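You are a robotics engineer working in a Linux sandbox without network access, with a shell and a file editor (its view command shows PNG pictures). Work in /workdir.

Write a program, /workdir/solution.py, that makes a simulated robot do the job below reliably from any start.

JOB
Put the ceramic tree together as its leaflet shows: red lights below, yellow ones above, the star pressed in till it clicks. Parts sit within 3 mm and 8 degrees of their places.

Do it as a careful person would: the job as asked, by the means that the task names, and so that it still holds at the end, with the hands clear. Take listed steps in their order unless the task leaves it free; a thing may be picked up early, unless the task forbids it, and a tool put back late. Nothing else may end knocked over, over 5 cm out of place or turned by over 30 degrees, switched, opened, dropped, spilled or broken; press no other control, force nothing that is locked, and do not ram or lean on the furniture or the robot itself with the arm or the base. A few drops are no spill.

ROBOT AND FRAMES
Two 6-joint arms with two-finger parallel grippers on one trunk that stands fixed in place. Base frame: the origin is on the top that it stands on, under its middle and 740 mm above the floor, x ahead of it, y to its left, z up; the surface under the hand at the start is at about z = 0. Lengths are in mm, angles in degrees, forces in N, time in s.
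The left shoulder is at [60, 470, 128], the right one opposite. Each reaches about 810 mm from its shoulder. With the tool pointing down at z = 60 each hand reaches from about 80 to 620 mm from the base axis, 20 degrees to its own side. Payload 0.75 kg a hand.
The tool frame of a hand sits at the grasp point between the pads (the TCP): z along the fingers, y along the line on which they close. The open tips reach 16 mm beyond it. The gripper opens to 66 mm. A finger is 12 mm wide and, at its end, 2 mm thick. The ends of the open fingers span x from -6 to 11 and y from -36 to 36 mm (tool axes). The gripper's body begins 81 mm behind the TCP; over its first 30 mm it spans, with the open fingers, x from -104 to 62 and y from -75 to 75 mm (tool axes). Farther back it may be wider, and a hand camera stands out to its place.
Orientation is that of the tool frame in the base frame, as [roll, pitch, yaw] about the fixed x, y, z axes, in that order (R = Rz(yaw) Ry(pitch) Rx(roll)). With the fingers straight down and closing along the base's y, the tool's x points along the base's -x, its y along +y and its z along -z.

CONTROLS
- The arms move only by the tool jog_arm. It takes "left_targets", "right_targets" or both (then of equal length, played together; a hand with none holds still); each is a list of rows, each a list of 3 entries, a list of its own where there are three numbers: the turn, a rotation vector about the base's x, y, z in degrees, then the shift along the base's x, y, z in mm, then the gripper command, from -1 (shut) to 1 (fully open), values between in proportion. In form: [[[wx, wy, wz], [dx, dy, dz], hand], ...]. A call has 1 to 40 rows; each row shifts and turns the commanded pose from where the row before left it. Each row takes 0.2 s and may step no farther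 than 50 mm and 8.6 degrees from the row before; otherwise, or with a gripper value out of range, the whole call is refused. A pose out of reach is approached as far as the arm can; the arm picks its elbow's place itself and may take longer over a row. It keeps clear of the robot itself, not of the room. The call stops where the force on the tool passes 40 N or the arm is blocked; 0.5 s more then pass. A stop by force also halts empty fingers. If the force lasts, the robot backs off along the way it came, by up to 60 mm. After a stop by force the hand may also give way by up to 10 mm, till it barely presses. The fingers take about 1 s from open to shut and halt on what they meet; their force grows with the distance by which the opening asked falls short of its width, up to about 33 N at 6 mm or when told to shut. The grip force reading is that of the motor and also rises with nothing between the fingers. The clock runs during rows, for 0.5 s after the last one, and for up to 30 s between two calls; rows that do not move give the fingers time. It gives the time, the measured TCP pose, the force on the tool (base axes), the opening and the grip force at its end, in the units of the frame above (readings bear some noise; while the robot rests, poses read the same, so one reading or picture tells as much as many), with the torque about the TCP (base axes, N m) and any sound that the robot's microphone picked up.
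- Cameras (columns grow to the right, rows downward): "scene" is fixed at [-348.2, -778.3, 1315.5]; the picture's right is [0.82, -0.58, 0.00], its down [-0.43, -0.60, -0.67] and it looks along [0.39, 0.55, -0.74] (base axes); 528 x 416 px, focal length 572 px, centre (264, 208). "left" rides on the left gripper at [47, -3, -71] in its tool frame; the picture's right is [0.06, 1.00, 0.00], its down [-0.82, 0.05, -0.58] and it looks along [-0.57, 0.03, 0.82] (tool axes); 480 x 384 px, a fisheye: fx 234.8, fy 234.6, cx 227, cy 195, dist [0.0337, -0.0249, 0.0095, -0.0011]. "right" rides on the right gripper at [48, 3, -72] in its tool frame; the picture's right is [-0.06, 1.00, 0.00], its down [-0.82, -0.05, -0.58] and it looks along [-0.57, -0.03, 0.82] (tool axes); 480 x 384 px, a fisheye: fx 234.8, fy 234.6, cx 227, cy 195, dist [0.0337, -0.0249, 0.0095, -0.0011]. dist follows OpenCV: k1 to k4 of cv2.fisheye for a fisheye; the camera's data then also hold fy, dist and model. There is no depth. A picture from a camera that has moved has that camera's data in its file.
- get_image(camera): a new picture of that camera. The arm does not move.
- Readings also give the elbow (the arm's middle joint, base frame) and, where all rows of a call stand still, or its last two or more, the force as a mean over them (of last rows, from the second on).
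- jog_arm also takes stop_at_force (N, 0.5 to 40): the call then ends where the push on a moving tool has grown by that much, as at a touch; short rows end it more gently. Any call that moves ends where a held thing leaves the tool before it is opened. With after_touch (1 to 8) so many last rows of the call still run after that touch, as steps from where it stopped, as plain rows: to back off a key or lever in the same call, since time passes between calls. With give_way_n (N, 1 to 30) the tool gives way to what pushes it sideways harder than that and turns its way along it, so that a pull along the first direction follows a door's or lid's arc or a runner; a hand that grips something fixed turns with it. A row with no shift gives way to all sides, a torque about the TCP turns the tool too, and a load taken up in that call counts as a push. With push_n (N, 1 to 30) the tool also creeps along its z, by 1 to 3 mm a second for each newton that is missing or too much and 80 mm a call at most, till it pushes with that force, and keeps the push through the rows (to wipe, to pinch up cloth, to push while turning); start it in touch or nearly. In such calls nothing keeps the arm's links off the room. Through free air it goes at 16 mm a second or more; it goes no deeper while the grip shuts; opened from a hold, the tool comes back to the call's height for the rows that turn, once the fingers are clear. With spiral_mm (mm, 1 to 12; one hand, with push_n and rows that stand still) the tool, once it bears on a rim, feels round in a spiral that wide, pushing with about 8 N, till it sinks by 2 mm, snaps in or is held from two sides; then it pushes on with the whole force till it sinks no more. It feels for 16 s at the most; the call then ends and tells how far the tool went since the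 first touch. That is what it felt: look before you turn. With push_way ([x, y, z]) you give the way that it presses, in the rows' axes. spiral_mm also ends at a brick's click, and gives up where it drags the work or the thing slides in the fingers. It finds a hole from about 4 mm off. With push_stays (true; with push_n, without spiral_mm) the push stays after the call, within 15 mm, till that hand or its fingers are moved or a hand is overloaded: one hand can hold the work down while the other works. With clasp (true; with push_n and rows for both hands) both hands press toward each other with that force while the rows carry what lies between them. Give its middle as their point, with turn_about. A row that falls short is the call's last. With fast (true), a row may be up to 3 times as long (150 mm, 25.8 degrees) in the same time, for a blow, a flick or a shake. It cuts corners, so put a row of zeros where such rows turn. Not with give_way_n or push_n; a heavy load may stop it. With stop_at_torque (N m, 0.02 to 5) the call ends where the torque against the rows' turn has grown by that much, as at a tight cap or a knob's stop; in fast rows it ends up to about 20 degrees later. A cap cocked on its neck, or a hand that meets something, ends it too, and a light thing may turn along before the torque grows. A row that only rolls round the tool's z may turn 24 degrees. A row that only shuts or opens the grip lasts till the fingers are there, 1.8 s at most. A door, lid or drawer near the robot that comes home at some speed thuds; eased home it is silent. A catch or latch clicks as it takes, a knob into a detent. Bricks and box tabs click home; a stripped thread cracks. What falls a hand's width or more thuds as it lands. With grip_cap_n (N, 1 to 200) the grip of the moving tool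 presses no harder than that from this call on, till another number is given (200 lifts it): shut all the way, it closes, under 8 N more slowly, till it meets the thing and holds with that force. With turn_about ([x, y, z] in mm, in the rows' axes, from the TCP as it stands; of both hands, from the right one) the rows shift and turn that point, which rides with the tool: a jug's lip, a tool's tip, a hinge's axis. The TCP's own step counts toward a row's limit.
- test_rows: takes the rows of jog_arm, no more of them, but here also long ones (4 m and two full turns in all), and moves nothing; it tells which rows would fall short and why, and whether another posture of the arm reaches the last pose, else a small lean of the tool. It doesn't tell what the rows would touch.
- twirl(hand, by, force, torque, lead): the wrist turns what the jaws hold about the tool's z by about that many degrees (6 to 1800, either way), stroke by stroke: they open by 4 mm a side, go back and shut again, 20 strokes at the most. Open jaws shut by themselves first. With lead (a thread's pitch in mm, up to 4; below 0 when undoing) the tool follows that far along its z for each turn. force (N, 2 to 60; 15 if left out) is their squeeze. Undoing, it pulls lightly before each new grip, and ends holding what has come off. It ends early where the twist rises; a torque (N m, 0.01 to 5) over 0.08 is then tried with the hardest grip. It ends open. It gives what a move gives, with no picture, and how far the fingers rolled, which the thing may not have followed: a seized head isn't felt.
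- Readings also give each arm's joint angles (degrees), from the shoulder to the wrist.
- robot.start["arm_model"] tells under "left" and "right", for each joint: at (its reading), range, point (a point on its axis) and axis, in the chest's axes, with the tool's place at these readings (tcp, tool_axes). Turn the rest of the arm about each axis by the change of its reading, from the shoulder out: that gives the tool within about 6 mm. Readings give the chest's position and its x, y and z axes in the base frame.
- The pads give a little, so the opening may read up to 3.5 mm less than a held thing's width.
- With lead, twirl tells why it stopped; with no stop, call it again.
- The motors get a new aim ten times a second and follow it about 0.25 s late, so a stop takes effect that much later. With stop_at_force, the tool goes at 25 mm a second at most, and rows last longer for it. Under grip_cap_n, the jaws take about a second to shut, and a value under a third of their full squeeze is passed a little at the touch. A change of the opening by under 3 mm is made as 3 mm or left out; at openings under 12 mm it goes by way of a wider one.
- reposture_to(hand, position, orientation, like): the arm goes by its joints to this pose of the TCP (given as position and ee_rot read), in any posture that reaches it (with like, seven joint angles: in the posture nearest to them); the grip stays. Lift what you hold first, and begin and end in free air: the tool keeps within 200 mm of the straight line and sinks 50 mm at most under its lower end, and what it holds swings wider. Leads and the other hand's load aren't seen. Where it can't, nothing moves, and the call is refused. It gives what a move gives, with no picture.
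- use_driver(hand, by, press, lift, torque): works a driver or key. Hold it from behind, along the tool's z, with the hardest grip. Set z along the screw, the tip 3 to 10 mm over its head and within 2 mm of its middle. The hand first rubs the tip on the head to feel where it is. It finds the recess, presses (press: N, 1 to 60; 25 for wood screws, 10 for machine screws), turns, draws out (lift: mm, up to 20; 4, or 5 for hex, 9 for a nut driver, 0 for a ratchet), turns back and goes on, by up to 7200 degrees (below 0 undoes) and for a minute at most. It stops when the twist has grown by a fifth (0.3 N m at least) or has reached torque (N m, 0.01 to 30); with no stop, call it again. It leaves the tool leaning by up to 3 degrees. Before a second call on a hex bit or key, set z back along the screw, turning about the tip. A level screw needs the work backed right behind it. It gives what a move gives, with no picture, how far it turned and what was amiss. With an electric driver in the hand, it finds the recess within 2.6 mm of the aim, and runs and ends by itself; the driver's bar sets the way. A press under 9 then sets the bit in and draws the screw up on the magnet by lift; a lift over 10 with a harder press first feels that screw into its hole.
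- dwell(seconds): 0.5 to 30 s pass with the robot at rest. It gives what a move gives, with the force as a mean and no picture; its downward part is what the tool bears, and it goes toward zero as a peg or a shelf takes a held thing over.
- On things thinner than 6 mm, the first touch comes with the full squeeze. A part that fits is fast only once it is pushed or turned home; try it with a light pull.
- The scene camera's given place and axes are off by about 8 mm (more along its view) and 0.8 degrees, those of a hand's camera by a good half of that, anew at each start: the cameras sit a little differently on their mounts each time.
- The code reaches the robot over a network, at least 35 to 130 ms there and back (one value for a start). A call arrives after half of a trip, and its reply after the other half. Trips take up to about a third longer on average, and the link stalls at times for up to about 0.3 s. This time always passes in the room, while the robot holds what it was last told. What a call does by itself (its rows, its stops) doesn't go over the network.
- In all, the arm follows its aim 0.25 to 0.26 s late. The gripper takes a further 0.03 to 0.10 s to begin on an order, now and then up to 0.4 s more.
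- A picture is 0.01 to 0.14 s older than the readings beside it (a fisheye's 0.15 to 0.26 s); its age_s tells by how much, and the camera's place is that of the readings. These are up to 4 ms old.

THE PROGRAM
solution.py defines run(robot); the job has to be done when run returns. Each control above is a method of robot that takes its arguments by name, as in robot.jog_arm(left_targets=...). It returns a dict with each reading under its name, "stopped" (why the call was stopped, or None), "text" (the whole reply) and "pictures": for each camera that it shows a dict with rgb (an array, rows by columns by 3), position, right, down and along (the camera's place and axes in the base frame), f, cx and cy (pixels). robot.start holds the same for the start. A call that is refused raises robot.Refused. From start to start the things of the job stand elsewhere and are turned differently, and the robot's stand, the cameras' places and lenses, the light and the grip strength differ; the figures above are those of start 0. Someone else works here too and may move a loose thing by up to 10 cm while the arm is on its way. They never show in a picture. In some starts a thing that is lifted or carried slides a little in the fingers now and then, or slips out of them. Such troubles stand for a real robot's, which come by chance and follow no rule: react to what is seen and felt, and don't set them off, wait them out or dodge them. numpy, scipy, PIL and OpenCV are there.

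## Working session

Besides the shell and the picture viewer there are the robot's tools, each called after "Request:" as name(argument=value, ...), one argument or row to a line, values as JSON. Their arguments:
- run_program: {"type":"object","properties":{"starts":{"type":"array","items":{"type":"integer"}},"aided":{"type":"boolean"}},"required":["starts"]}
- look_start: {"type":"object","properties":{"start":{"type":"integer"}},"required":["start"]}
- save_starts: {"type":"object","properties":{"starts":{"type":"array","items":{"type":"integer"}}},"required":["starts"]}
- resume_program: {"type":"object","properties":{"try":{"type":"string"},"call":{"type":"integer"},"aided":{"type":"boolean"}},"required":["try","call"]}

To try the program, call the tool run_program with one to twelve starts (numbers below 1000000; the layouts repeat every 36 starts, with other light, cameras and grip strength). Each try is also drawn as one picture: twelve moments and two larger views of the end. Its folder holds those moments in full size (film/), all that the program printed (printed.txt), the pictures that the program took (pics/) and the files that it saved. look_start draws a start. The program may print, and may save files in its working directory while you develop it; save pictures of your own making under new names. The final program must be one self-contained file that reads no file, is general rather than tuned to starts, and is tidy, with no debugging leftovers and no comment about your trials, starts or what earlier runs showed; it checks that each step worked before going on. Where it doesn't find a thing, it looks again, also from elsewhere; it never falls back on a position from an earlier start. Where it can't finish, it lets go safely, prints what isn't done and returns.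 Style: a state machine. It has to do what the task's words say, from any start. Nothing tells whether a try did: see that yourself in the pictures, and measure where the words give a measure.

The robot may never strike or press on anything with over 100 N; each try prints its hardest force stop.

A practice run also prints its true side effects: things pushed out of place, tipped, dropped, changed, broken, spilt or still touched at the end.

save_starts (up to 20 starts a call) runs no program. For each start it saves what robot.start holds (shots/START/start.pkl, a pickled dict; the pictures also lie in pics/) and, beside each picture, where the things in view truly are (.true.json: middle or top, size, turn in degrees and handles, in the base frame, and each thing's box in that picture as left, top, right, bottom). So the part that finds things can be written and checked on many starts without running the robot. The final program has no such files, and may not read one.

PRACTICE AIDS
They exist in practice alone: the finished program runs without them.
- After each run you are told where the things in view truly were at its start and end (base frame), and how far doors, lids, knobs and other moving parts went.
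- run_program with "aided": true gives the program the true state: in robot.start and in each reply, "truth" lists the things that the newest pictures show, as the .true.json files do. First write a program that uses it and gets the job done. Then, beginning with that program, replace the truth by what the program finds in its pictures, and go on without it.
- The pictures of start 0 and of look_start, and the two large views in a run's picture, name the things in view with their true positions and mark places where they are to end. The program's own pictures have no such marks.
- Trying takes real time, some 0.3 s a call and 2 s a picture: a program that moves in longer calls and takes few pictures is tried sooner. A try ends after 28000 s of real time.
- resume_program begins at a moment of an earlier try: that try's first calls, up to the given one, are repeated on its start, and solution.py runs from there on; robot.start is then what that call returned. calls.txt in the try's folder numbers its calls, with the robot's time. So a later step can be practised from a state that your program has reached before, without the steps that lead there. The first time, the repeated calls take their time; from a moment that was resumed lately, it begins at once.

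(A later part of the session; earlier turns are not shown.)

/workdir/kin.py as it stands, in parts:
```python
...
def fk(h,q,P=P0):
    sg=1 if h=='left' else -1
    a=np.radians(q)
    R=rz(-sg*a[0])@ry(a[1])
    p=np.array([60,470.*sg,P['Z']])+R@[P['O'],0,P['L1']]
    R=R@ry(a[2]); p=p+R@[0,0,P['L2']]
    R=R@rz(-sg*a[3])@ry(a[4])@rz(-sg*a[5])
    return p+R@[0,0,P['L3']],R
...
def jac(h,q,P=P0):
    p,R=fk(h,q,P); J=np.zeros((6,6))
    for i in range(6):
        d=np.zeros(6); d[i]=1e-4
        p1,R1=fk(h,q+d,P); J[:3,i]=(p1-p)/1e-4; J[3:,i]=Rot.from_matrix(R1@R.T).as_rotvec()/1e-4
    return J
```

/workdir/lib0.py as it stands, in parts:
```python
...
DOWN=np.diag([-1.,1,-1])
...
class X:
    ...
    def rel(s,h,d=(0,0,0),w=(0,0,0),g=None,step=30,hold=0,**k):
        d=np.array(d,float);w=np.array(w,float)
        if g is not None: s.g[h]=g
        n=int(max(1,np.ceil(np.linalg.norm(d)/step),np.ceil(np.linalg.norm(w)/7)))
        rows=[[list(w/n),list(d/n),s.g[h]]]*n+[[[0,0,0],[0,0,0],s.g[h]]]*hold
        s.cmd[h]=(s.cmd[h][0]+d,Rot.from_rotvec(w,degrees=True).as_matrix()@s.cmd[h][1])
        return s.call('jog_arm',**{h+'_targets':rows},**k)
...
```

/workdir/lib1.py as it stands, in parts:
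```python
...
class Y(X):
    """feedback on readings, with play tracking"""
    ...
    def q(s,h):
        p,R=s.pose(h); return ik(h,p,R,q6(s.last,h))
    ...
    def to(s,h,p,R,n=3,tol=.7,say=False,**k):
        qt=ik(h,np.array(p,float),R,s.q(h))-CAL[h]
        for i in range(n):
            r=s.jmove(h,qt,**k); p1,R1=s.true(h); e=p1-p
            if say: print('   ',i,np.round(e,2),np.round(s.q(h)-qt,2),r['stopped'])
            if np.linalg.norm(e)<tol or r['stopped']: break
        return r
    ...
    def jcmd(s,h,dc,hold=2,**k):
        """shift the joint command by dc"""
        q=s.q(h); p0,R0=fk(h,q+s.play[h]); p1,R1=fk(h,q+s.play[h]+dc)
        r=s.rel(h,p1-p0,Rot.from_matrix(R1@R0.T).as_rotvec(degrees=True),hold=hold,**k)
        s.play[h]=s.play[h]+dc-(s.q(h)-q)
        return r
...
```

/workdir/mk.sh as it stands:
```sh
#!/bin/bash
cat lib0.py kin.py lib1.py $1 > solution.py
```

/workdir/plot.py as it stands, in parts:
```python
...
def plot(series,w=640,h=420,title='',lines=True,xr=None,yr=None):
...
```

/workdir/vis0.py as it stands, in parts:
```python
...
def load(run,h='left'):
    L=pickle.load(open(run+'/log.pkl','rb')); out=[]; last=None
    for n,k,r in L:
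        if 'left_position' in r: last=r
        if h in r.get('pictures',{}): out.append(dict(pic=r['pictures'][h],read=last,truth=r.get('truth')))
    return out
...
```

Request:
run_program(
  starts=[25],
  aided=true,
)

```text
start 25: the program ran to its end; ended at 196 s after 112 calls; force stops 0; side effects: none; picture: runs/013_start25/film.png
truly, at the start (base frame, mm): tree base middle [262.0, 217.0, 26.0], turned -100.0 degrees; large tree tier middle [308.0, 564.0, 33.0], turned 97.0 degrees; red peg light middle [190.0, 387.0, 19.0], turned -90.0 degrees; red peg light middle [335.0, 19.0, 19.0], turned -21.0 degrees; red peg light middle [318.0, -52.0, 19.0], turned 114.0 degrees; red peg light middle [407.0, -7.0, 19.0], turned 124.0 degrees; medium tree tier middle [433.0, 100.0, 31.0], turned 101.0 degrees; yellow peg light middle [303.0, 76.0, 19.0], turned -78.0 degrees; yellow peg light middle [101.0, -48.0, 19.0], turned 44.0 degrees; yellow peg light middle [370.0, 239.0, 19.0], turned 22.0 degrees; yellow peg light middle [261.0, -102.0, 19.0], turned 167.0 degrees; small tree tier middle [454.0, 347.0, 30.0], turned 174.0 degrees; star middle [128.0, -132.0, 6.0], turned 141.0 degrees; peg block middle [240.0, 25.0, 8.0], turned -90.0 degrees; tree leaflet middle [624.0, 230.0, 133.0], turned -90.0 degrees; long brown ray middle [329.0, -216.0, 14.0], turned 90.0 degrees
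truly, at the end (base frame, mm): tree base middle [262.0, 217.0, 26.0], turned -100.0 degrees; large tree tier middle [308.0, 564.0, 33.0], turned 97.0 degrees; red peg light middle [190.0, 387.0, 19.0], turned -90.0 degrees; red peg light middle [335.0, 19.0, 19.0], turned -21.0 degrees; red peg light middle [318.0, -52.0, 19.0], turned 114.0 degrees; red peg light middle [407.0, -7.0, 19.0], turned 124.0 degrees; medium tree tier middle [433.0, 100.0, 31.0], turned 101.0 degrees; yellow peg light middle [303.0, 76.0, 19.0], turned -78.0 degrees; yellow peg light middle [101.0, -48.0, 19.0], turned 44.0 degrees; yellow peg light middle [370.0, 239.0, 19.0], turned 22.0 degrees; yellow peg light middle [261.0, -102.0, 19.0], turned 167.0 degrees; small tree tier middle [454.0, 347.0, 30.0], turned 174.0 degrees; star middle [128.0, -132.0, 6.0], turned 141.0 degrees; long brown ray middle [329.0, -216.0, 14.0], turned 90.0 degrees; short teal ray middle [376.0, -230.0, 14.0], turned 90.0 degrees; ray rest middle [350.0, -225.0, 5.0], turned -90.0 degrees
    0.    0.    0.    0.  ]
 [-0.03 -0.11 -0.15  0.08 -0.28 -0.08  0.15 -0.08  0.07  0.04 -0.07  0.05]
 [ 0.02  0.03  0.09 -0.08  0.11  0.07 -0.11  0.06 -0.18 -0.01 -0.1  -0.15]
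 [-0.06 -0.09 -0.01 -0.17 -0.09 -0.15  0.2  -0.04  0.02 -0.05  0.07  0.05]]
ramp y .3
[[ 0.    0.1   0.1   0.2   0.2   0.2   0.1   0.   -0.1   0.   -0.1  -0.2  -0.3  -0.3  -0.4  -0.4  -0.3  -0.2  -0.2  -0.2 ]
 [ 0.    0.1   0.1   0.1   0.9   0.9   0.9   0.9   1.4   2.4   2.8   2.8   2.9   2.9   3.5   3.6   3.6   4.1   4.1   4.6 ]
 [ 0.    0.    0.1   0.1   0.1   0.1   0.    0.   -0.1  -0.1  -0.1  -0.2  -0.2  -0.2   0.    0.1   0.1   0.1   0.1   0.1 ]
 [-0.85 -1.01 -0.88 -0.78 -0.58  0.5   0.82  0.6   1.34 -0.6   1.34  1.32  1.29 -0.26 -0.7  -0.56 -0.66 -0.15 -0.17 -0.3 ]
 [-0.14 -0.32 -0.04  0.06 -0.07 -0.37 -0.31 -0.01 -0.11 -0.16 -0.28 -0.08 -0.49 -0.13 -0.12 -0.65 -0.12 -0.2  -0.16 -0.25]
 [-0.13 -0.47 -0.36 -0.2   0.14  0.23  0.16  0.15  0.01 -0.81  0.24  0.25  0.59  0.03 -0.81  0.01 -0.05  0.17 -0.26 -0.02]]
ramp y 1
[[ 0.    0.    0.2   0.    0.2   0.   -0.2  -0.2   0.1   0.1   0.1   0.3   0.   -0.1   0.1  -0.1 ]
 [ 0.    0.5   2.1   3.2   4.8   5.5   6.1   7.5   8.5   8.9   9.3  10.7  12.1  13.3  14.   15.  ]
 [ 0.    0.    0.    0.1  -0.1   0.2   0.1   0.1   0.    0.   -0.1  -0.1  -0.1   0.   -0.1   0.1 ]
 [-0.34 -0.32  0.04 -0.67  0.1  -0.43 -0.06  0.13 -0.28 -0.51 -0.39 -0.26 -0.39 -0.47 -2.32 -1.37]
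 [-0.17 -0.03 -0.33 -0.31  0.05 -0.38 -0.37 -0.05 -0.08 -0.18 -0.33 -0.35 -0.14 -0.42 -0.31 -0.32]
 [-0.22  0.13 -0.03  0.15 -0.02  0.31  0.78  0.64  0.91  0.04 -0.18 -0.21 -0.18 -0.02 -0.59 -0.24]]
ramp z .5
[[ 0.    0.    0.5   0.5   1.2   1.    1.    1.    1.1   1.5   1.3   1.8   1.8   1.8   1.9   1.7   1.7   1.1   1.    0.8   1.    0.9   0.8   0.8 ]
 [ 0.    0.4   0.4   0.4   0.8   0.8   0.9   0.8   0.8   1.1   1.1   1.    1.    0.9   0.9   1.1   1.1   0.8   0.8   0.8   1.1   1.1   1.1   1.1 ]
 [ 0.    0.   -0.1  -0.2  -0.6  -0.8  -1.1  -1.3  -1.5  -2.2  -2.5  -3.1  -3.5  -3.8  -4.3  -4.8  -5.2  -6.5  -6.7  -6.9  -7.8  -8.1  -8.3  -8.6 ]
 [-0.59 -0.79 -0.77 -0.33  0.89  0.79 -0.68 -0.66 -0.48  0.   -0.05  0.55  0.55  0.39  0.69  0.8   0.32  0.71 -0.16  0.77 -0.2  -0.27 -0.44 -0.35]
 [-0.6  -0.24 -0.26 -0.16 -0.09  0.24 -0.08 -0.21 -0.28 -0.25 -0.16  0.16 -0.1   0.14 -0.06  0.    0.14 -0.09 -0.03 -0.01  0.14  0.07  0.   -0.01]
 [-0.26  0.51  1.07  1.05  1.69  1.83  1.4   1.3   1.58  1.88  1.54  2.04  2.17  1.92  2.38  1.93  2.15  1.65  1.3   1.49  2.16  1.49  1.32  1.76]]
```

```bash
cd /workdir; R=$(ls -d runs/* | tail -1); head -36 $R/printed.txt | cut -c1-420
```

```text
still
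[[ 0.   -0.1  -0.1  -0.2  -0.2  -0.2  -0.2  -0.2  -0.2  -0.2  -0.3  -0.3 ]
 [ 0.    0.    0.    0.1   0.1   0.1   0.1   0.2   0.2   0.2   0.2   0.2 ]
 [ 0.   -0.1  -0.2  -0.3  -0.3  -0.4  -0.5  -0.6  -0.7  -0.7  -0.8  -0.9 ]
 [-1.84 -1.75 -1.35 -1.55 -1.36 -1.4  -1.05 -1.25 -1.24 -0.79 -0.95 -0.78]
 [-0.18 -0.08  0.04 -0.35 -0.22 -0.15 -0.06 -0.33 -0.12 -0.01  0.05  0.05]
 [ 0.19  0.56  0.33  0.49  0.38  0.17  0.2   0.2   0.28 -0.22  0.21  0.13]]
tiny
[[ 0.    0.   -0.1  -0.2  -0.2  -0.2  -0.2  -0.2  -0.2  -0.2  -0.3  -0.3 ]
 [ 0.    0.    0.    0.1   0.1   0.1   0.2   0.2   0.2   0.2   0.2   0.2 ]
 [ 0.   -0.1  -0.1  -0.3  -0.4  -0.4  -0.5  -0.5  -0.5  -0.6  -0.6  -0.7 ]
 [-0.88 -0.85 -0.71 -0.63 -0.88 -0.62 -0.47 -0.59 -0.76 -0.36 -0.21 -0.55]
 [-0.15 -0.04  0.03 -0.13 -0.31 -0.17 -0.06 -0.02 -0.22 -0.16 -0.06  0.02]
 [ 0.21 -0.14  0.25  0.2   0.24  0.23  0.31  0.27  0.25  0.13  0.15 -0.03]]
0.5
[[ 0.   -0.1  -0.2   0.3   0.1   0.    0.   -0.1  -0.1  -0.1  -0.2  -0.2 ]
 [ 0.   -0.2  -0.3  -0.3  -0.1  -0.1  -0.2  -0.2  -0.2  -0.2  -0.3  -0.3 ]
 [ 0.    0.1   0.   -0.2  -0.6  -0.7  -0.8  -0.9  -0.9  -1.   -1.1  -1.1 ]
 [ 0.15  0.28  0.06  0.92  1.23 -0.25 -0.27 -0.07 -0.18  0.14  0.04  0.06]
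 [ 0.05  0.25 -0.01  0.03  0.05 -0.05  0.36  0.01  0.21  0.16  0.15 -0.08]
 [ 0.59  0.91  0.68  1.66  0.7   0.47  0.43  0.33 -0.07  0.51  0.54  0.07]]
rot
[[ 0.    0.    0.    0.    0.   -0.1  -0.1  -0.1  -0.1  -0.1  -0.1  -0.1 ]
 [ 0.    0.    0.   -0.1  -0.1  -0.1  -0.1  -0.1  -0.1  -0.1  -0.2  -0.2 ]
 [ 0.    0.    0.    0.    0.    0.    0.    0.    0.    0.    0.    0.  ]
 [-0.03 -0.11 -0.15  0.08 -0.28 -0.08  0.15 -0.08  0.07  0.04 -0.07  0.05]
 [ 0.02  0.03  0.09 -0.08  0.11  0.07 -0.11  0.06 -0.18 -0.01 -0.1  -0.15]
 [-0.06 -0.09 -0.01 -0.17 -0.09 -0.15  0.2  -0.04  0.02 -0.05  0.07  0.05]]
ramp y .3
[[ 0.    0.1   0.1   0.2   0.2   0.2   0.1   0.   -0.1   0.   -0.1  -0.2  -0.3  -0.3  -0.4  -0.4  -0.3  -0.2  -0.2  -0.2 ]
 [ 0.    0.1   0.1   0.1   0.9   0.9   0.9   0.9   1.4   2.4   2.8   2.8   2.9   2.9   3.5   3.6   3.6   4.1   4.1   4.6 ]
 [ 0.    0.    0.1   0.1   0.1   0.1   0.    0.   -0.1  -0.1  -0.1  -0.2  -0.2  -0.2   0.    0.1   0.1   0.1   0.1   0.1 ]
 [-0.85 -1.01 -0.88 -0.78 -0.58  0.5   0.82  0.6   1.34 -0.6   1.34  1.32  1.29 -0.26 -0.7  -0.56 -0.66 -0.15 -0.17 -0.3 ]
 [-0.14 -0.32 -0.04  0.06 -0.07 -0.37 -0.31 -0.01 -0.11 -0.16 -0.28 -0.08 -0.49 -0.13 -0.12 -0.65 -0.12 -0.2  -0.16 -0.25]
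 [-0.13 -0.47 -0.36 -0.2   0.14  0.23  0.16  0.15  0.01 -0.81  0.24  0.25  0.59  0.03 -0.81  0.01 -0.05  0.17 -0.26 -0.02]]
ramp y 1
```

```bash
cd /workdir; tail -32 runs/007_start25/solution.py; cat plot.py
```

```text
def rd(r,h): return np.array(r[h+'_position']),Rot.from_euler('xyz',r[h+'_ee_rot'],degrees=True).as_matrix()
def ik(h,p,R,q0,P=P0):
    q=np.array(q0,float)
    for _ in range(30):
        p1,R1=fk(h,q,P)
        e=np.r_[p-p1,Rot.from_matrix(R@R1.T).as_rotvec()*200]
        if np.abs(e).max()<1e-4: break
        J=jac(h,q,P); J[3:]*=200
        d=np.linalg.lstsq(J,e,rcond=1e-6)[0]
        q+=d*min(1,15/np.abs(d).max())
    return q
def jac(h,q,P=P0):
    p,R=fk(h,q,P); J=np.zeros((6,6))
    for i in range(6):
        d=np.zeros(6); d[i]=1e-4
        p1,R1=fk(h,q+d,P); J[:3,i]=(p1-p)/1e-4; J[3:,i]=Rot.from_matrix(R1@R.T).as_rotvec()/1e-4
    return J
P0['Z']=128.3
def run(robot):
    x=X(robot); h='left'
    x.go(h,[330,250,130],Rz(-30)@Ry(-15)@DOWN)
    q=ik(h,*x.cmd[h],q6(x.last,h)); rec=[]
    def to(qq,hold=0):
        p,R=fk(h,qq); x.go(h,p,R,hold=hold); rec.append((qq.copy(),x.last))
    for j,(amp,st) in enumerate(((.6,.05),(1.4,.1),(1.2,.1),(1.2,.1),(1.0,.1),(1.4,.2))):
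        n=int(round(amp/st))
        for v in list(range(0,n))+list(range(n,-n,-1))+list(range(-n,1,2)):
            d=np.zeros(6); d[j]=v*st; to(q+d)
    rng=np.random.default_rng(0)
    for k in range(60):
        to(q+rng.normal(0,1,6)*[.5,1.2,1,1,1,1],hold=2)
    pickle.dump(rec,open('rec.pkl','wb'))
import numpy as np,cv2
def plot(series,w=640,h=420,title='',lines=True,xr=None,yr=None):
    im=np.full((h,w,3),255,np.uint8); X=np.concatenate([s[0] for s in series]); Y=np.concatenate([s[1] for s in series])
    x0,x1=xr or (X.min(),X.max()+1e-9); y0,y1=yr or (Y.min(),Y.max()+1e-9)
    f=lambda x,y:(int(45+(x-x0)/(x1-x0)*(w-55)),int(h-22-(y-y0)/(y1-y0)*(h-40)))
    for ax,(a,b) in enumerate(((x0,x1),(y0,y1))):
        st=10**np.floor(np.log10((b-a)/3)); st*=1 if (b-a)/st<10 else (2 if (b-a)/st<20 else 5)
        for v in np.arange(np.ceil(a/st)*st,b,st):
            p,q=(f(v,y0),f(v,y1)) if ax==0 else (f(x0,v),f(x1,v)); cv2.line(im,p,q,(220,220,220))
            cv2.putText(im,f'{round(v,6):g}',(p[0]-10,h-6) if ax==0 else (2,p[1]+4),0,.4,(0,0,0))
    for k,s in enumerate(series):
        c=[(200,0,0),(0,0,220),(0,150,0),(200,0,200),(0,150,200),(100,100,100)][k%6]; P=[f(a,b) for a,b in zip(*s[:2])]
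        for i,p in enumerate(P):
            cv2.circle(im,p,2,c,-1)
            if i and lines: cv2.line(im,P[i-1],p,c,1,cv2.LINE_AA)
    cv2.putText(im,title,(50,14),0,.5,(0,0,0)); return im
```

```bash
cd /workdir; cat > e7.py <<'E'
def run(robot):
    x=Y(robot); h='left'; rec=[]
    x.rel('right',(0,-150,0))
    x.to(h,[400,470,150],DOWN,n=2); x.jcmd(h,-x.play[h]); q=x.q(h); c=np.zeros(6)
    amp=np.array([.8,1.6,1.6,1.2,1.2,1.2])
    for t in np.arange(0,150):
        ph=t/np.array([36,70,60,44,52,40.])
        n=amp*(2/np.pi)*np.arcsin(np.sin(2*np.pi*ph))
        a,b=fk(h,q+c),fk(h,q+n); c=n
        r=x.rel(h,b[0]-a[0],Rot.from_matrix(b[1]@a[1].T).as_rotvec(degrees=True),hold=2); rec.append((q+c,x.q(h),r))
    pickle.dump(rec,open('rec.pkl','wb'))
E
./mk.sh e7.py
```

```text
(no output)
```

Request:
run_program(
  starts=[25,3,44],
  aided=true,
)

```text
start 25: the program ran to its end; ended at 182 s after 154 calls; force stops 0; side effects: none; picture: runs/014_start25/film.png
truly, at the start (base frame, mm): tree base middle [262.0, 217.0, 26.0], turned -100.0 degrees; large tree tier middle [308.0, 564.0, 33.0], turned 97.0 degrees; red peg light middle [190.0, 387.0, 19.0], turned -90.0 degrees; red peg light middle [335.0, 19.0, 19.0], turned -21.0 degrees; red peg light middle [318.0, -52.0, 19.0], turned 114.0 degrees; red peg light middle [407.0, -7.0, 19.0], turned 124.0 degrees; medium tree tier middle [433.0, 100.0, 31.0], turned 101.0 degrees; yellow peg light middle [303.0, 76.0, 19.0], turned -78.0 degrees; yellow peg light middle [101.0, -48.0, 19.0], turned 44.0 degrees; yellow peg light middle [370.0, 239.0, 19.0], turned 22.0 degrees; yellow peg light middle [261.0, -102.0, 19.0], turned 167.0 degrees; small tree tier middle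 [454.0, 347.0, 30.0], turned 174.0 degrees; star middle [128.0, -132.0, 6.0], turned 141.0 degrees; peg block middle [240.0, 25.0, 8.0], turned -90.0 degrees; tree leaflet middle [624.0, 230.0, 133.0], turned -90.0 degrees; long brown ray middle [329.0, -216.0, 14.0], turned 90.0 degrees
truly, at the end (base frame, mm): tree base middle [262.0, 217.0, 26.0], turned -100.0 degrees; large tree tier middle [308.0, 564.0, 33.0], turned 97.0 degrees; red peg light middle [190.0, 387.0, 19.0], turned -90.0 degrees; red peg light middle [335.0, 19.0, 19.0], turned -21.0 degrees; red peg light middle [318.0, -52.0, 19.0], turned 114.0 degrees; red peg light middle [407.0, -7.0, 19.0], turned 124.0 degrees; medium tree tier middle [433.0, 100.0, 31.0], turned 101.0 degrees; yellow peg light middle [303.0, 76.0, 19.0], turned -78.0 degrees; yellow peg light middle [101.0, -48.0, 19.0], turned 44.0 degrees; yellow peg light middle [370.0, 239.0, 19.0], turned 22.0 degrees; yellow peg light middle [261.0, -102.0, 19.0], turned 167.0 degrees; small tree tier middle [454.0, 347.0, 30.0], turned 174.0 degrees; star middle [128.0, -132.0, 6.0], turned 141.0 degrees; long brown ray middle [329.0, -216.0, 14.0], turned 90.0 degrees; short teal ray middle [376.0, -230.0, 14.0], turned 90.0 degrees; ray rest middle [350.0, -225.0, 5.0], turned -90.0 degrees

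start 3: the program ran to its end; ended at 184 s after 154 calls; force stops 0; side effects: none; picture: runs/014_start3/film.png
truly, at the start (base frame, mm): tree base middle [241.0, 137.0, 26.0], turned -95.0 degrees; large tree tier middle [298.0, 428.0, 33.0], turned 170.0 degrees; red peg light middle [272.0, 32.0, 19.0], turned -42.0 degrees; red peg light middle [163.0, -93.0, 19.0], turned -92.0 degrees; red peg light middle [442.0, -228.0, 19.0], turned -78.0 degrees; red peg light middle [356.0, 135.0, 19.0], turned -20.0 degrees; medium tree tier middle [435.0, -100.0, 31.0], turned 14.0 degrees; yellow peg light middle [214.0, -97.0, 19.0], turned 35.0 degrees; yellow peg light middle [411.0, 33.0, 19.0], turned 76.0 degrees; yellow peg light middle [348.0, 184.0, 19.0], turned 94.0 degrees; yellow peg light middle [213.0, 42.0, 19.0], turned -49.0 degrees; small tree tier middle [463.0, 230.0, 30.0], turned 172.0 degrees; star middle [185.0, -167.0, 6.0], turned -116.0 degrees; peg block middle [290.0, -125.0, 8.0], turned -90.0 degrees; long brown ray middle [285.0, -366.0, 14.0], turned 88.0 degrees; long brown ray middle [379.0, -366.0, 14.0], turned 90.0 degrees
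truly, at the end (base frame, mm): tree base middle [241.0, 137.0, 26.0], turned -95.0 degrees; large tree tier middle [298.0, 428.0, 33.0], turned 170.0 degrees; red peg light middle [272.0, 32.0, 19.0], turned -42.0 degrees; red peg light middle [163.0, -93.0, 19.0], turned -92.0 degrees; red peg light middle [442.0, -228.0, 19.0], turned -78.0 degrees; red peg light middle [356.0, 135.0, 19.0], turned -20.0 degrees; medium tree tier middle [435.0, -100.0, 31.0], turned 14.0 degrees; yellow peg light middle [214.0, -97.0, 19.0], turned 35.0 degrees; yellow peg light middle [411.0, 33.0, 19.0], turned 76.0 degrees; yellow peg light middle [348.0, 184.0, 19.0], turned 94.0 degrees; yellow peg light middle [213.0, 42.0, 19.0], turned -49.0 degrees; small tree tier middle [463.0, 230.0, 30.0], turned 172.0 degrees; star middle [185.0, -167.0, 6.0], turned -116.0 degrees; long brown ray middle [285.0, -366.0, 14.0], turned 88.0 degrees; short teal ray middle [332.0, -380.0, 14.0], turned 88.0 degrees; long brown ray middle [379.0, -366.0, 14.0], turned 90.0 degrees

start 44: the program ran to its end; ended at 191 s after 154 calls; force stops 0; side effects: none; picture: runs/014_start44/film.png
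truly, at the start (base frame, mm): tree base middle [380.0, 145.0, 26.0], turned -86.0 degrees; large tree tier middle [396.0, 434.0, 33.0], turned -166.0 degrees; red peg light middle [542.0, 137.0, 19.0], turned -81.0 degrees; red peg light middle [218.0, -112.0, 19.0], turned -124.0 degrees; red peg light middle [181.0, -36.0, 19.0], turned 132.0 degrees; red peg light middle [387.0, -154.0, 19.0], turned 86.0 degrees; medium tree tier middle [431.0, -17.0, 31.0], turned 178.0 degrees; yellow peg light middle [213.0, 191.0, 19.0], turned 15.0 degrees; yellow peg light middle [221.0, -191.0, 19.0], turned 65.0 degrees; yellow peg light middle [212.0, 105.0, 19.0], turned -166.0 degrees; yellow peg light middle [502.0, 87.0, 19.0], turned -26.0 degrees; small tree tier middle [507.0, 225.0, 30.0], turned -99.0 degrees; star middle [483.0, -156.0, 6.0], turned 3.0 degrees; peg block middle [290.0, -75.0, 8.0], turned -90.0 degrees; long brown ray middle [286.0, -316.0, 14.0], turned 88.0 degrees; short teal ray middle [332.0, -330.0, 14.0], turned 88.0 degrees
truly, at the end (base frame, mm): tree base middle [380.0, 145.0, 26.0], turned -86.0 degrees; large tree tier middle [396.0, 434.0, 33.0], turned -166.0 degrees; red peg light middle [542.0, 137.0, 19.0], turned -81.0 degrees; red peg light middle [218.0, -112.0, 19.0], turned -124.0 degrees; red peg light middle [181.0, -36.0, 19.0], turned 132.0 degrees; red peg light middle [387.0, -154.0, 19.0], turned 86.0 degrees; medium tree tier middle [431.0, -17.0, 31.0], turned 178.0 degrees; yellow peg light middle [213.0, 191.0, 19.0], turned 15.0 degrees; yellow peg light middle [221.0, -191.0, 19.0], turned 65.0 degrees; yellow peg light middle [212.0, 105.0, 19.0], turned -166.0 degrees; yellow peg light middle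 [502.0, 87.0, 19.0], turned -26.0 degrees; small tree tier middle [507.0, 225.0, 30.0], turned -99.0 degrees; star middle [483.0, -156.0, 6.0], turned 3.0 degrees; long brown ray middle [286.0, -316.0, 14.0], turned 88.0 degrees; short teal ray middle [332.0, -330.0, 14.0], turned 88.0 degrees; long brown ray middle [379.0, -316.0, 14.0], turned 90.0 degrees
```

```bash
cd /workdir; python - <<'E'
import pickle,glob
from kin import *
from plot import *
ims=[]
for R in sorted(glob.glob('runs/*'))[-3:]:
    rec=pickle.load(open(R+'/rec.pkl','rb'))
    C=np.array([r[0] for r in rec]); Q=np.array([r[1] for r in rec])
    tau=np.array([jac('left',r[1]).T@np.r_[np.array(r[2]['left_mean force'])/1000,r[2]['left_moment']]*57.3 for r in rec])
    ims.append(np.hstack([plot([(C[:,j]-C[0,j],C[:,j]-Q[:,j])],w=310,h=210,title=f'{R[5:]} j{j+1} cmd-q',yr=(-1.2,1.2)) for j in range(6)]))
    ims.append(np.hstack([plot([(C[:,j]-Q[:,j],-tau[:,j])],w=310,h=210,title=f'tau vs play j{j+1}',lines=False) for j in range(6)]))
cv2.imwrite('tmp/a.png',np.vstack(ims))
E
```

```text
(no output)
```

View /workdir/tmp/a.png

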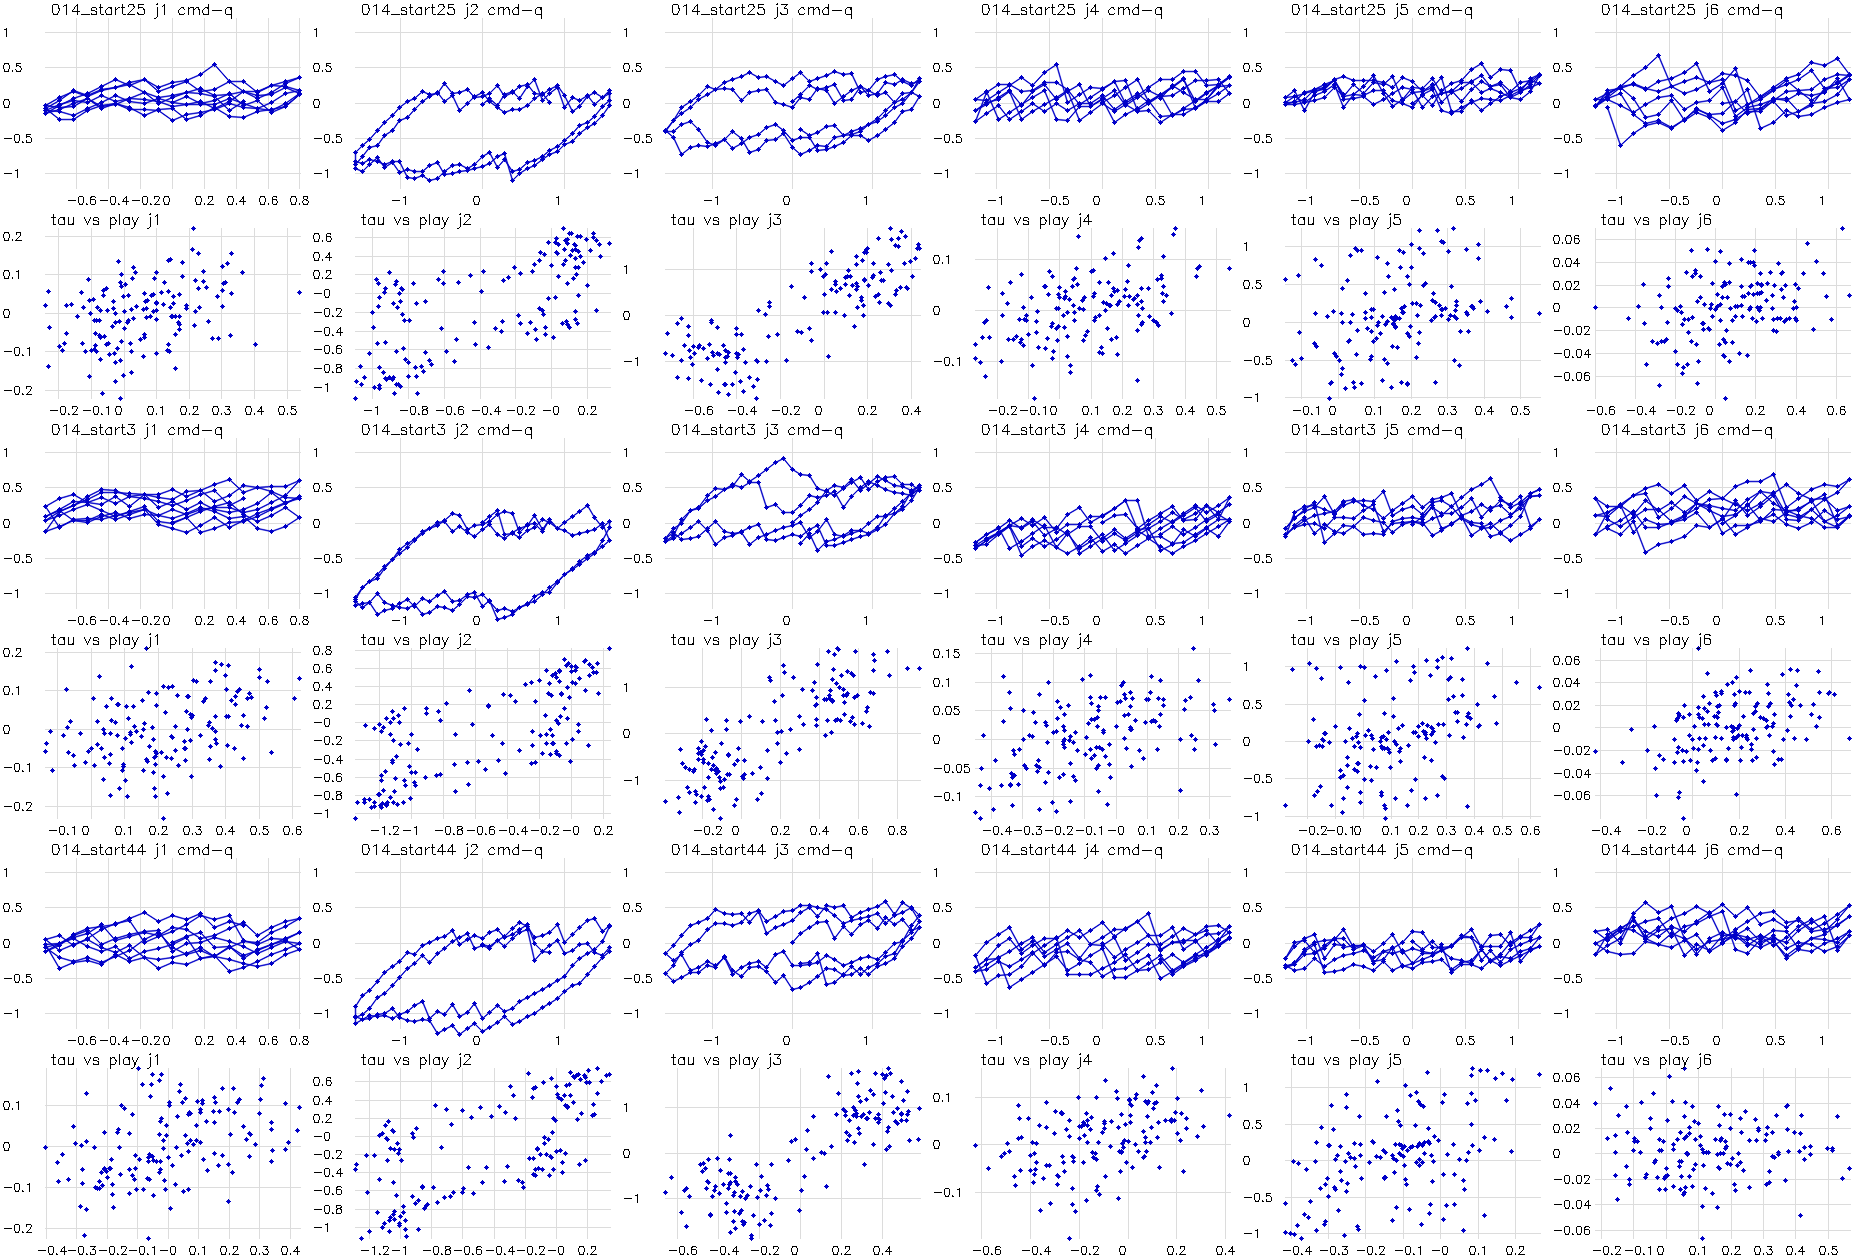

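```bash
cd /workdir; python - <<'E'
import pickle,glob
from kin import *
from scipy.optimize import minimize
np.set_printoptions(precision=3,suppress=True,linewidth=200)
recs=[pickle.load(open(R+'/rec.pkl','rb')) for R in sorted(glob.glob('runs/014*'))]
def sim(dc,dq,D,al,mode):
    p=0;r=[]
    for c,q in zip(dc,dq):
        s=np.sign(c)
        if mode==0:
            room=max(D-s*p,0); dp=s*min(room,abs(c)*(1-al))
        else:
            dp=(s*D-p)*(1-np.exp(-abs(c)/(al*2*D+1e-6)))
        r.append(q-(c-dp)); p=p+dp
    return np.array(r)
for j in range(6):
    D=[(np.diff([r[0][j] for r in rec]),np.diff([r[1][j] for r in rec])) for rec in recs]
    for mode in (0,1):
        f=lambda x:sum((np.convolve(sim(*d,*x,mode)[8:],np.ones(4)/2,'valid')**2).mean() for d in D)/3
        r=minimize(f,[.3,.3],method='Nelder-Mead'); e=np.concatenate([sim(*d,*r.x,mode)[8:] for d in D])
        print(j,mode,r.x,np.sqrt(r.fun),'step sd',e.std(),'ac',[round(np.corrcoef(e[:-k],e[k:])[0,1],2) for k in (1,2,3)])
E=np.array([np.concatenate([sim(np.diff([r[0][j] for r in rec]),np.diff([r[1][j] for r in rec]),[.08,.52,.37,.1,.08,.12][j],.3,0)[8:] for rec in recs]) for j in range(6)])
print(np.corrcoef(E))
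E
```

```text
0 0 [0.133 0.057] 0.0647472103420727 step sd 0.09467967816136158 ac [np.float64(-0.23), np.float64(-0.15), np.float64(-0.06)]
0 1 [0.145 0.539] 0.06523679079004416 step sd 0.09422281681218117 ac [np.float64(-0.24), np.float64(-0.14), np.float64(-0.05)]
1 0 [ 0.501 -0.046] 0.06098508769401394 step sd 0.0896405978928297 ac [np.float64(-0.23), np.float64(-0.16), np.float64(-0.06)]
1 1 [0.568 0.522] 0.06378523174946338 step sd 0.09024639571357274 ac [np.float64(-0.22), np.float64(-0.14), np.float64(-0.05)]
2 0 [ 0.325 -0.084] 0.06990159648977104 step sd 0.09346684758533151 ac [np.float64(-0.19), np.float64(-0.1), np.float64(-0.11)]
2 1 [0.387 0.518] 0.06924874033682532 step sd 0.09353206633575728 ac [np.float64(-0.2), np.float64(-0.11), np.float64(-0.09)]
3 0 [0.162 0.08 ] 0.08798192400554222 step sd 0.14546564005686435 ac [np.float64(-0.29), np.float64(-0.19), np.float64(-0.01)]
3 1 [0.179 0.608] 0.08891477347621998 step sd 0.14544958145232223 ac [np.float64(-0.29), np.float64(-0.18), np.float64(-0.02)]
4 0 [0.13  0.325] 0.08111701973896757 step sd 0.12990045450281285 ac [np.float64(-0.32), np.float64(-0.07), np.float64(-0.12)]
4 1 [0.141 0.871] 0.08261213688715593 step sd 0.12967162658796882 ac [np.float64(-0.31), np.float64(-0.07), np.float64(-0.12)]
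5 0 [0.124 0.368] 0.1055671268031328 step sd 0.1546295796184986 ac [np.float64(-0.26), np.float64(-0.12), np.float64(-0.03)]
5 1 [0.133 0.776] 0.10579255525085228 step sd 0.15455802736510962 ac [np.float64(-0.26), np.float64(-0.12), np.float64(-0.04)]
[[ 1.     0.017  0.031 -0.557 -0.011  0.542]
 [ 0.017  1.    -0.458 -0.054  0.344 -0.04 ]
 [ 0.031 -0.458  1.    -0.051 -0.495  0.071]
 [-0.557 -0.054 -0.051  1.    -0.014 -0.388]
 [-0.011  0.344 -0.495 -0.014  1.    -0.017]
 [ 0.542 -0.04   0.071 -0.388 -0.017  1.   ]]
```

```bash
mkdir -p /workdir/src && cd /workdir && cat > src/a_geometry.py <<'E'
"""Put the ceramic tree together: large tier, red lights, medium tier, yellow lights, small tier, star.

Lengths are in mm and angles in degrees. A pose is a 4 x 4 matrix in the base frame unless its
name says otherwise. A part's own frame has its origin under its middle and z along its axis.
"""
import itertools

import cv2
import numpy as np
from scipy.ndimage import gaussian_filter1d
from scipy.optimize import least_squares
from scipy.spatial.transform import Rotation


# ---------------------------------------------------------------------------------- geometry

def turn(axis, degrees):
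    """Pose, or array of poses, that turns about the axis 0, 1 or 2."""
    angle = np.radians(np.asarray(degrees, float))
    i, j = (axis + 1) % 3, (axis + 2) % 3
    result = np.zeros(angle.shape + (4, 4))
    result[..., axis, axis] = result[..., 3, 3] = 1
    result[..., i, i] = result[..., j, j] = np.cos(angle)
    result[..., j, i] = np.sin(angle)
    result[..., i, j] = -np.sin(angle)
    return result


def shift(x=0.0, y=0.0, z=0.0):
    result = np.eye(4)
    result[:3, 3] = x, y, z
    return result


def nudge(step):
    """Pose from a shift and a rotation vector."""
    result = shift(*step[:3])
    result[:3, :3] = cv2.Rodrigues(np.radians(np.asarray(step[3:6], float)))[0]
    return result


def twist(pose):
    """Shift and rotation vector of a pose, or of an array of poses."""
    spin = Rotation.from_matrix(pose[..., :3, :3]).as_rotvec(degrees=True)
    return np.concatenate([pose[..., :3, 3], spin], -1)


inverse = np.linalg.inv


def carry(pose, points):
    """The points, given in the pose's frame, in the outer frame."""
    return np.asarray(points, float) @ np.swapaxes(pose[..., :3, :3], -1, -2) + (
        pose[:3, 3] if pose.ndim == 2 else pose[..., None, :3, 3])


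def length(vectors):
    return np.linalg.norm(vectors, axis=-1)


def unit(vectors):
    return vectors / (length(vectors)[..., None] + 1e-12)


def heading(vector):
    return np.degrees(np.arctan2(vector[1], vector[0]))


def lean(pose):
    """Angle between the pose's z and the vertical."""
    return np.degrees(np.arccos(np.clip(pose[2, 2], -1, 1)))


def wrap(angle, period=360.0):
    return (angle + period / 2) % period - period / 2


def ring(radius, z, count, first=0.0):
    angle = np.radians(first + np.arange(count) * 360 / count)
    return np.c_[radius * np.cos(angle), radius * np.sin(angle), np.full(count, float(z))]


def between(start, end, count):
    return np.linspace(np.asarray(start, float), np.asarray(end, float), count)


def upright(pose, z=None):
    """The pose stood plumb, with its heading kept."""
    x, y, height = pose[:3, 3]
    return shift(x, y, height if z is None else z) @ turn(2, heading(pose[:, 0]))


def hand_down(yaw, tilt=0.0):
    """Tool pointing down, its camera looking toward yaw; a tilt lowers the camera's side."""
    return turn(2, yaw) @ turn(1, 180 - np.asarray(tilt, float))


# -------------------------------------------------------------------------------- kinematics

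SHOULDERS = {"left": np.array([60.0, 470.0, 128.3]), "right": np.array([60.0, -470.0, 128.3])}
ELBOW_OFFSET, UPPER_ARM, FOREARM, HAND = 60.0, 300.0, 300.0, 200.0
JOINT_MIN = np.array([-150, -60, 24, -125, 14, -168])
JOINT_MAX = np.array([150, 67, 168, 125, 120, 168])


def links(side, joints):
    """Poses of the elbow, the wrist and the tool for one or many sets of joint angles."""
    q = np.moveaxis(np.asarray(joints, float), -1, 0)
    elbow = shift(*SHOULDERS[side]) @ turn(2, q[0]) @ turn(1, q[1]) @ shift(ELBOW_OFFSET, 0, UPPER_ARM)
    wrist = elbow @ turn(1, q[2]) @ shift(z=FOREARM)
    return elbow, wrist, wrist @ turn(2, q[3]) @ turn(1, q[4]) @ turn(2, q[5]) @ shift(z=HAND)


def forward(side, joints):
    return links(side, joints)[2]


def backward(side, tool):
    """Joint angles, elbow up, for one or many tool poses; NaN where out of reach."""
    x, y, z = np.moveaxis(tool[..., :3, 3] - HAND * tool[..., :3, 2] - SHOULDERS[side], -1, 0)
    upper, bend = np.hypot(ELBOW_OFFSET, UPPER_ARM), np.arctan2(ELBOW_OFFSET, UPPER_ARM)
    cosine = (x * x + y * y + z * z - upper ** 2 - FOREARM ** 2) / (2 * upper * FOREARM)
    fold = np.arccos(np.where(np.abs(cosine) <= 1, cosine, np.nan))
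    rise = np.arctan2(np.hypot(x, y), z) - np.arctan2(FOREARM * np.sin(fold), upper + FOREARM * np.cos(fold))
    q1, q2, q3 = np.degrees([np.arctan2(y, x), rise - bend, fold + bend])
    rest = turn(1, -q2 - q3) @ turn(2, -q1) @ tool
    wrist = np.degrees([np.arctan2(rest[..., 1, 2], rest[..., 0, 2]),
                        np.arccos(np.clip(rest[..., 2, 2], -1, 1)),
                        np.arctan2(rest[..., 2, 1], -rest[..., 2, 0])])
    return np.stack([q1, q2, q3, *wrist], -1)


def within_limits(joints):
    return ((joints >= JOINT_MIN) & (joints <= JOINT_MAX)).all(-1)
E
cat > e8.py <<'E'
import pickle
DB=np.array([.13,.5,.33,.15,.11,.11])
class A:
    def __init__(s,robot): s.r=robot; s.last=robot.start; s.pics=[]; s.g={'left':1,'right':1}
    def pose(s,h):
        M=shift(*s.last[h+'_position']); M[:3,:3]=Rotation.from_euler('xyz',s.last[h+'_ee_rot'],degrees=True).as_matrix(); return M
    def q(s,h): return backward(h,s.pose(h))
    def jgo(s,h,q1):
        q0=s.q(h); n=int(np.ceil(np.abs(q1-q0).max()/4))+1
        while True:
            P=forward(h,between(q0,q1,n+1)); w=twist(P[1:]@inverse(P[:-1]))[:,3:]; d=np.diff(P[:,:3,3],axis=0)
            if length(w).max()<8 and length(d).max()<35: break
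            n+=2
        rows=[[list(a),list(b),s.g[h]] for a,b in zip(w,d)]+[[[0,0,0],[0,0,0],s.g[h]]]*2
        for i in range(0,len(rows),40):
            s.last=s.r.jog_arm(**{h+'_targets':rows[i:i+40]})
            if s.last['stopped']: print('stopped',s.last['stopped'])
        if np.abs(s.q(h)-q1).max()>3: print('short',h,np.round(q1),np.round(s.q(h)-q1,1))
    def go(s,h,M,high=False):
        q=backward(h,M)
        if not within_limits(q): return False
        if high:
            a=s.q(h); b=q.copy()
            for c in (a,b):
                while forward(h,c)[2,3]<200: c[1]-=3
            s.jgo(h,a); s.jgo(h,b)
        s.jgo(h,q); return True
    def pic(s,h,tag):
        r=s.r.get_image(camera=h); s.pics.append(dict(tag=tag,hand=h,pic=r['pictures'][h],read=s.last,truth=r.get('truth')))
def run(robot):
    x=A(robot); T={}
    def note(tr):
        for t in tr: T[(t['name'],round(t['centre'][0]/15),round(t['centre'][1]/15))]=t
    note(robot.start['truth'])
    for h in ('left','right'): x.pics.append(dict(tag='start',hand=h,pic=robot.start['pictures'][h],read=robot.start,truth=robot.start['truth']))
    park={'left':shift(300,500,280)@hand_down(0),'right':shift(300,-500,280)@hand_down(0)}
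    try:
        x.go('right',park['right'])
        for h,spots in (('left',((280,470),(280,170))),('right',((280,-130),))):
            for p in spots:
                for t in (-25,8):
                    if x.go(h,shift(p[0],p[1],290)@hand_down(0,t)): x.pic(h,'survey'); note(x.pics[-1]['truth'])
                if x.go(h,shift(p[0]+90,p[1],290)@hand_down(0,30)): x.pic(h,'survey'); note(x.pics[-1]['truth'])
            x.go(h,park[h])
        for h in ('left','right'):
            seen=set()
            for t in sorted(T.values(),key=lambda t:-abs(t['tilt'])):
                n=t['name']; c=np.array(t['centre']); d=c[:2]-SHOULDERS[h][:2]; az=heading(d)
                big='tier' in n or n=='tree base'
                if not(big or 'light' in n or n=='star') or n in seen or length(d)>(640 if big else 590) or length(c[:2])<150: continue
                seen.add(n); first=True; out=max(0,(length(d)-500)/4)
                views=((0,0,150),(-70,0,110),(70,0,110),(0,25,120),(60,-15,130),(-50,22,110)) if big else ((0,0,100),(-60,0,70),(50,15,70))
                for yaw,tilt,dist in views:
                    v=hand_down(yaw,tilt); M=shift(*c)@turn(2,az)@turn(1,-out)@v@shift(-18,0,-dist-(25 if 'large' in n else 0))
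                    if x.go(h,M,high=first): x.pic(h,n); x.pics[-1]['target']=t; first=False
            x.go(h,park[h],high=True)
    finally:
        pickle.dump((x.pics,list(T.values())),open('pics.pkl','wb'))
E
cat src/a_geometry.py e8.py > solution.py; python - <<'E'
exec(open('/workdir/src/a_geometry.py').read())
import pickle
d=pickle.load(open('/workdir/shots/25/start.pkl','rb'))
for h in ('left','right'):
    M=shift(*d[h+'_position']); M[:3,:3]=Rotation.from_euler('xyz',d[h+'_ee_rot'],degrees=True).as_matrix()
    q=backward(h,M); print(q,d[h+'_joint angles'],np.abs(forward(h,q)-M).max())
print(hand_down(0,20).round(2))
E
```

```text
[-25.82599469   1.9625434   89.37378593   0.1048436   89.60121765
 -25.62409146] [25.8, 2.1, 0.0, 89.2, -0.1, 89.7, 25.6] 1.1368683772161603e-13
[ 5.62656376e+01  4.47344439e+01  2.20035887e+01 -3.04478417e-03
  1.14343615e+02  5.61596962e+01] [56.2, 44.9, 0.0, 21.7, 0.1, 114.5, 56.1] 1.1368683772161603e-13
[[-0.94  0.    0.34  0.  ]
 [ 0.    1.    0.    0.  ]
 [-0.34  0.   -0.94  0.  ]
 [ 0.    0.    0.    1.  ]]
```

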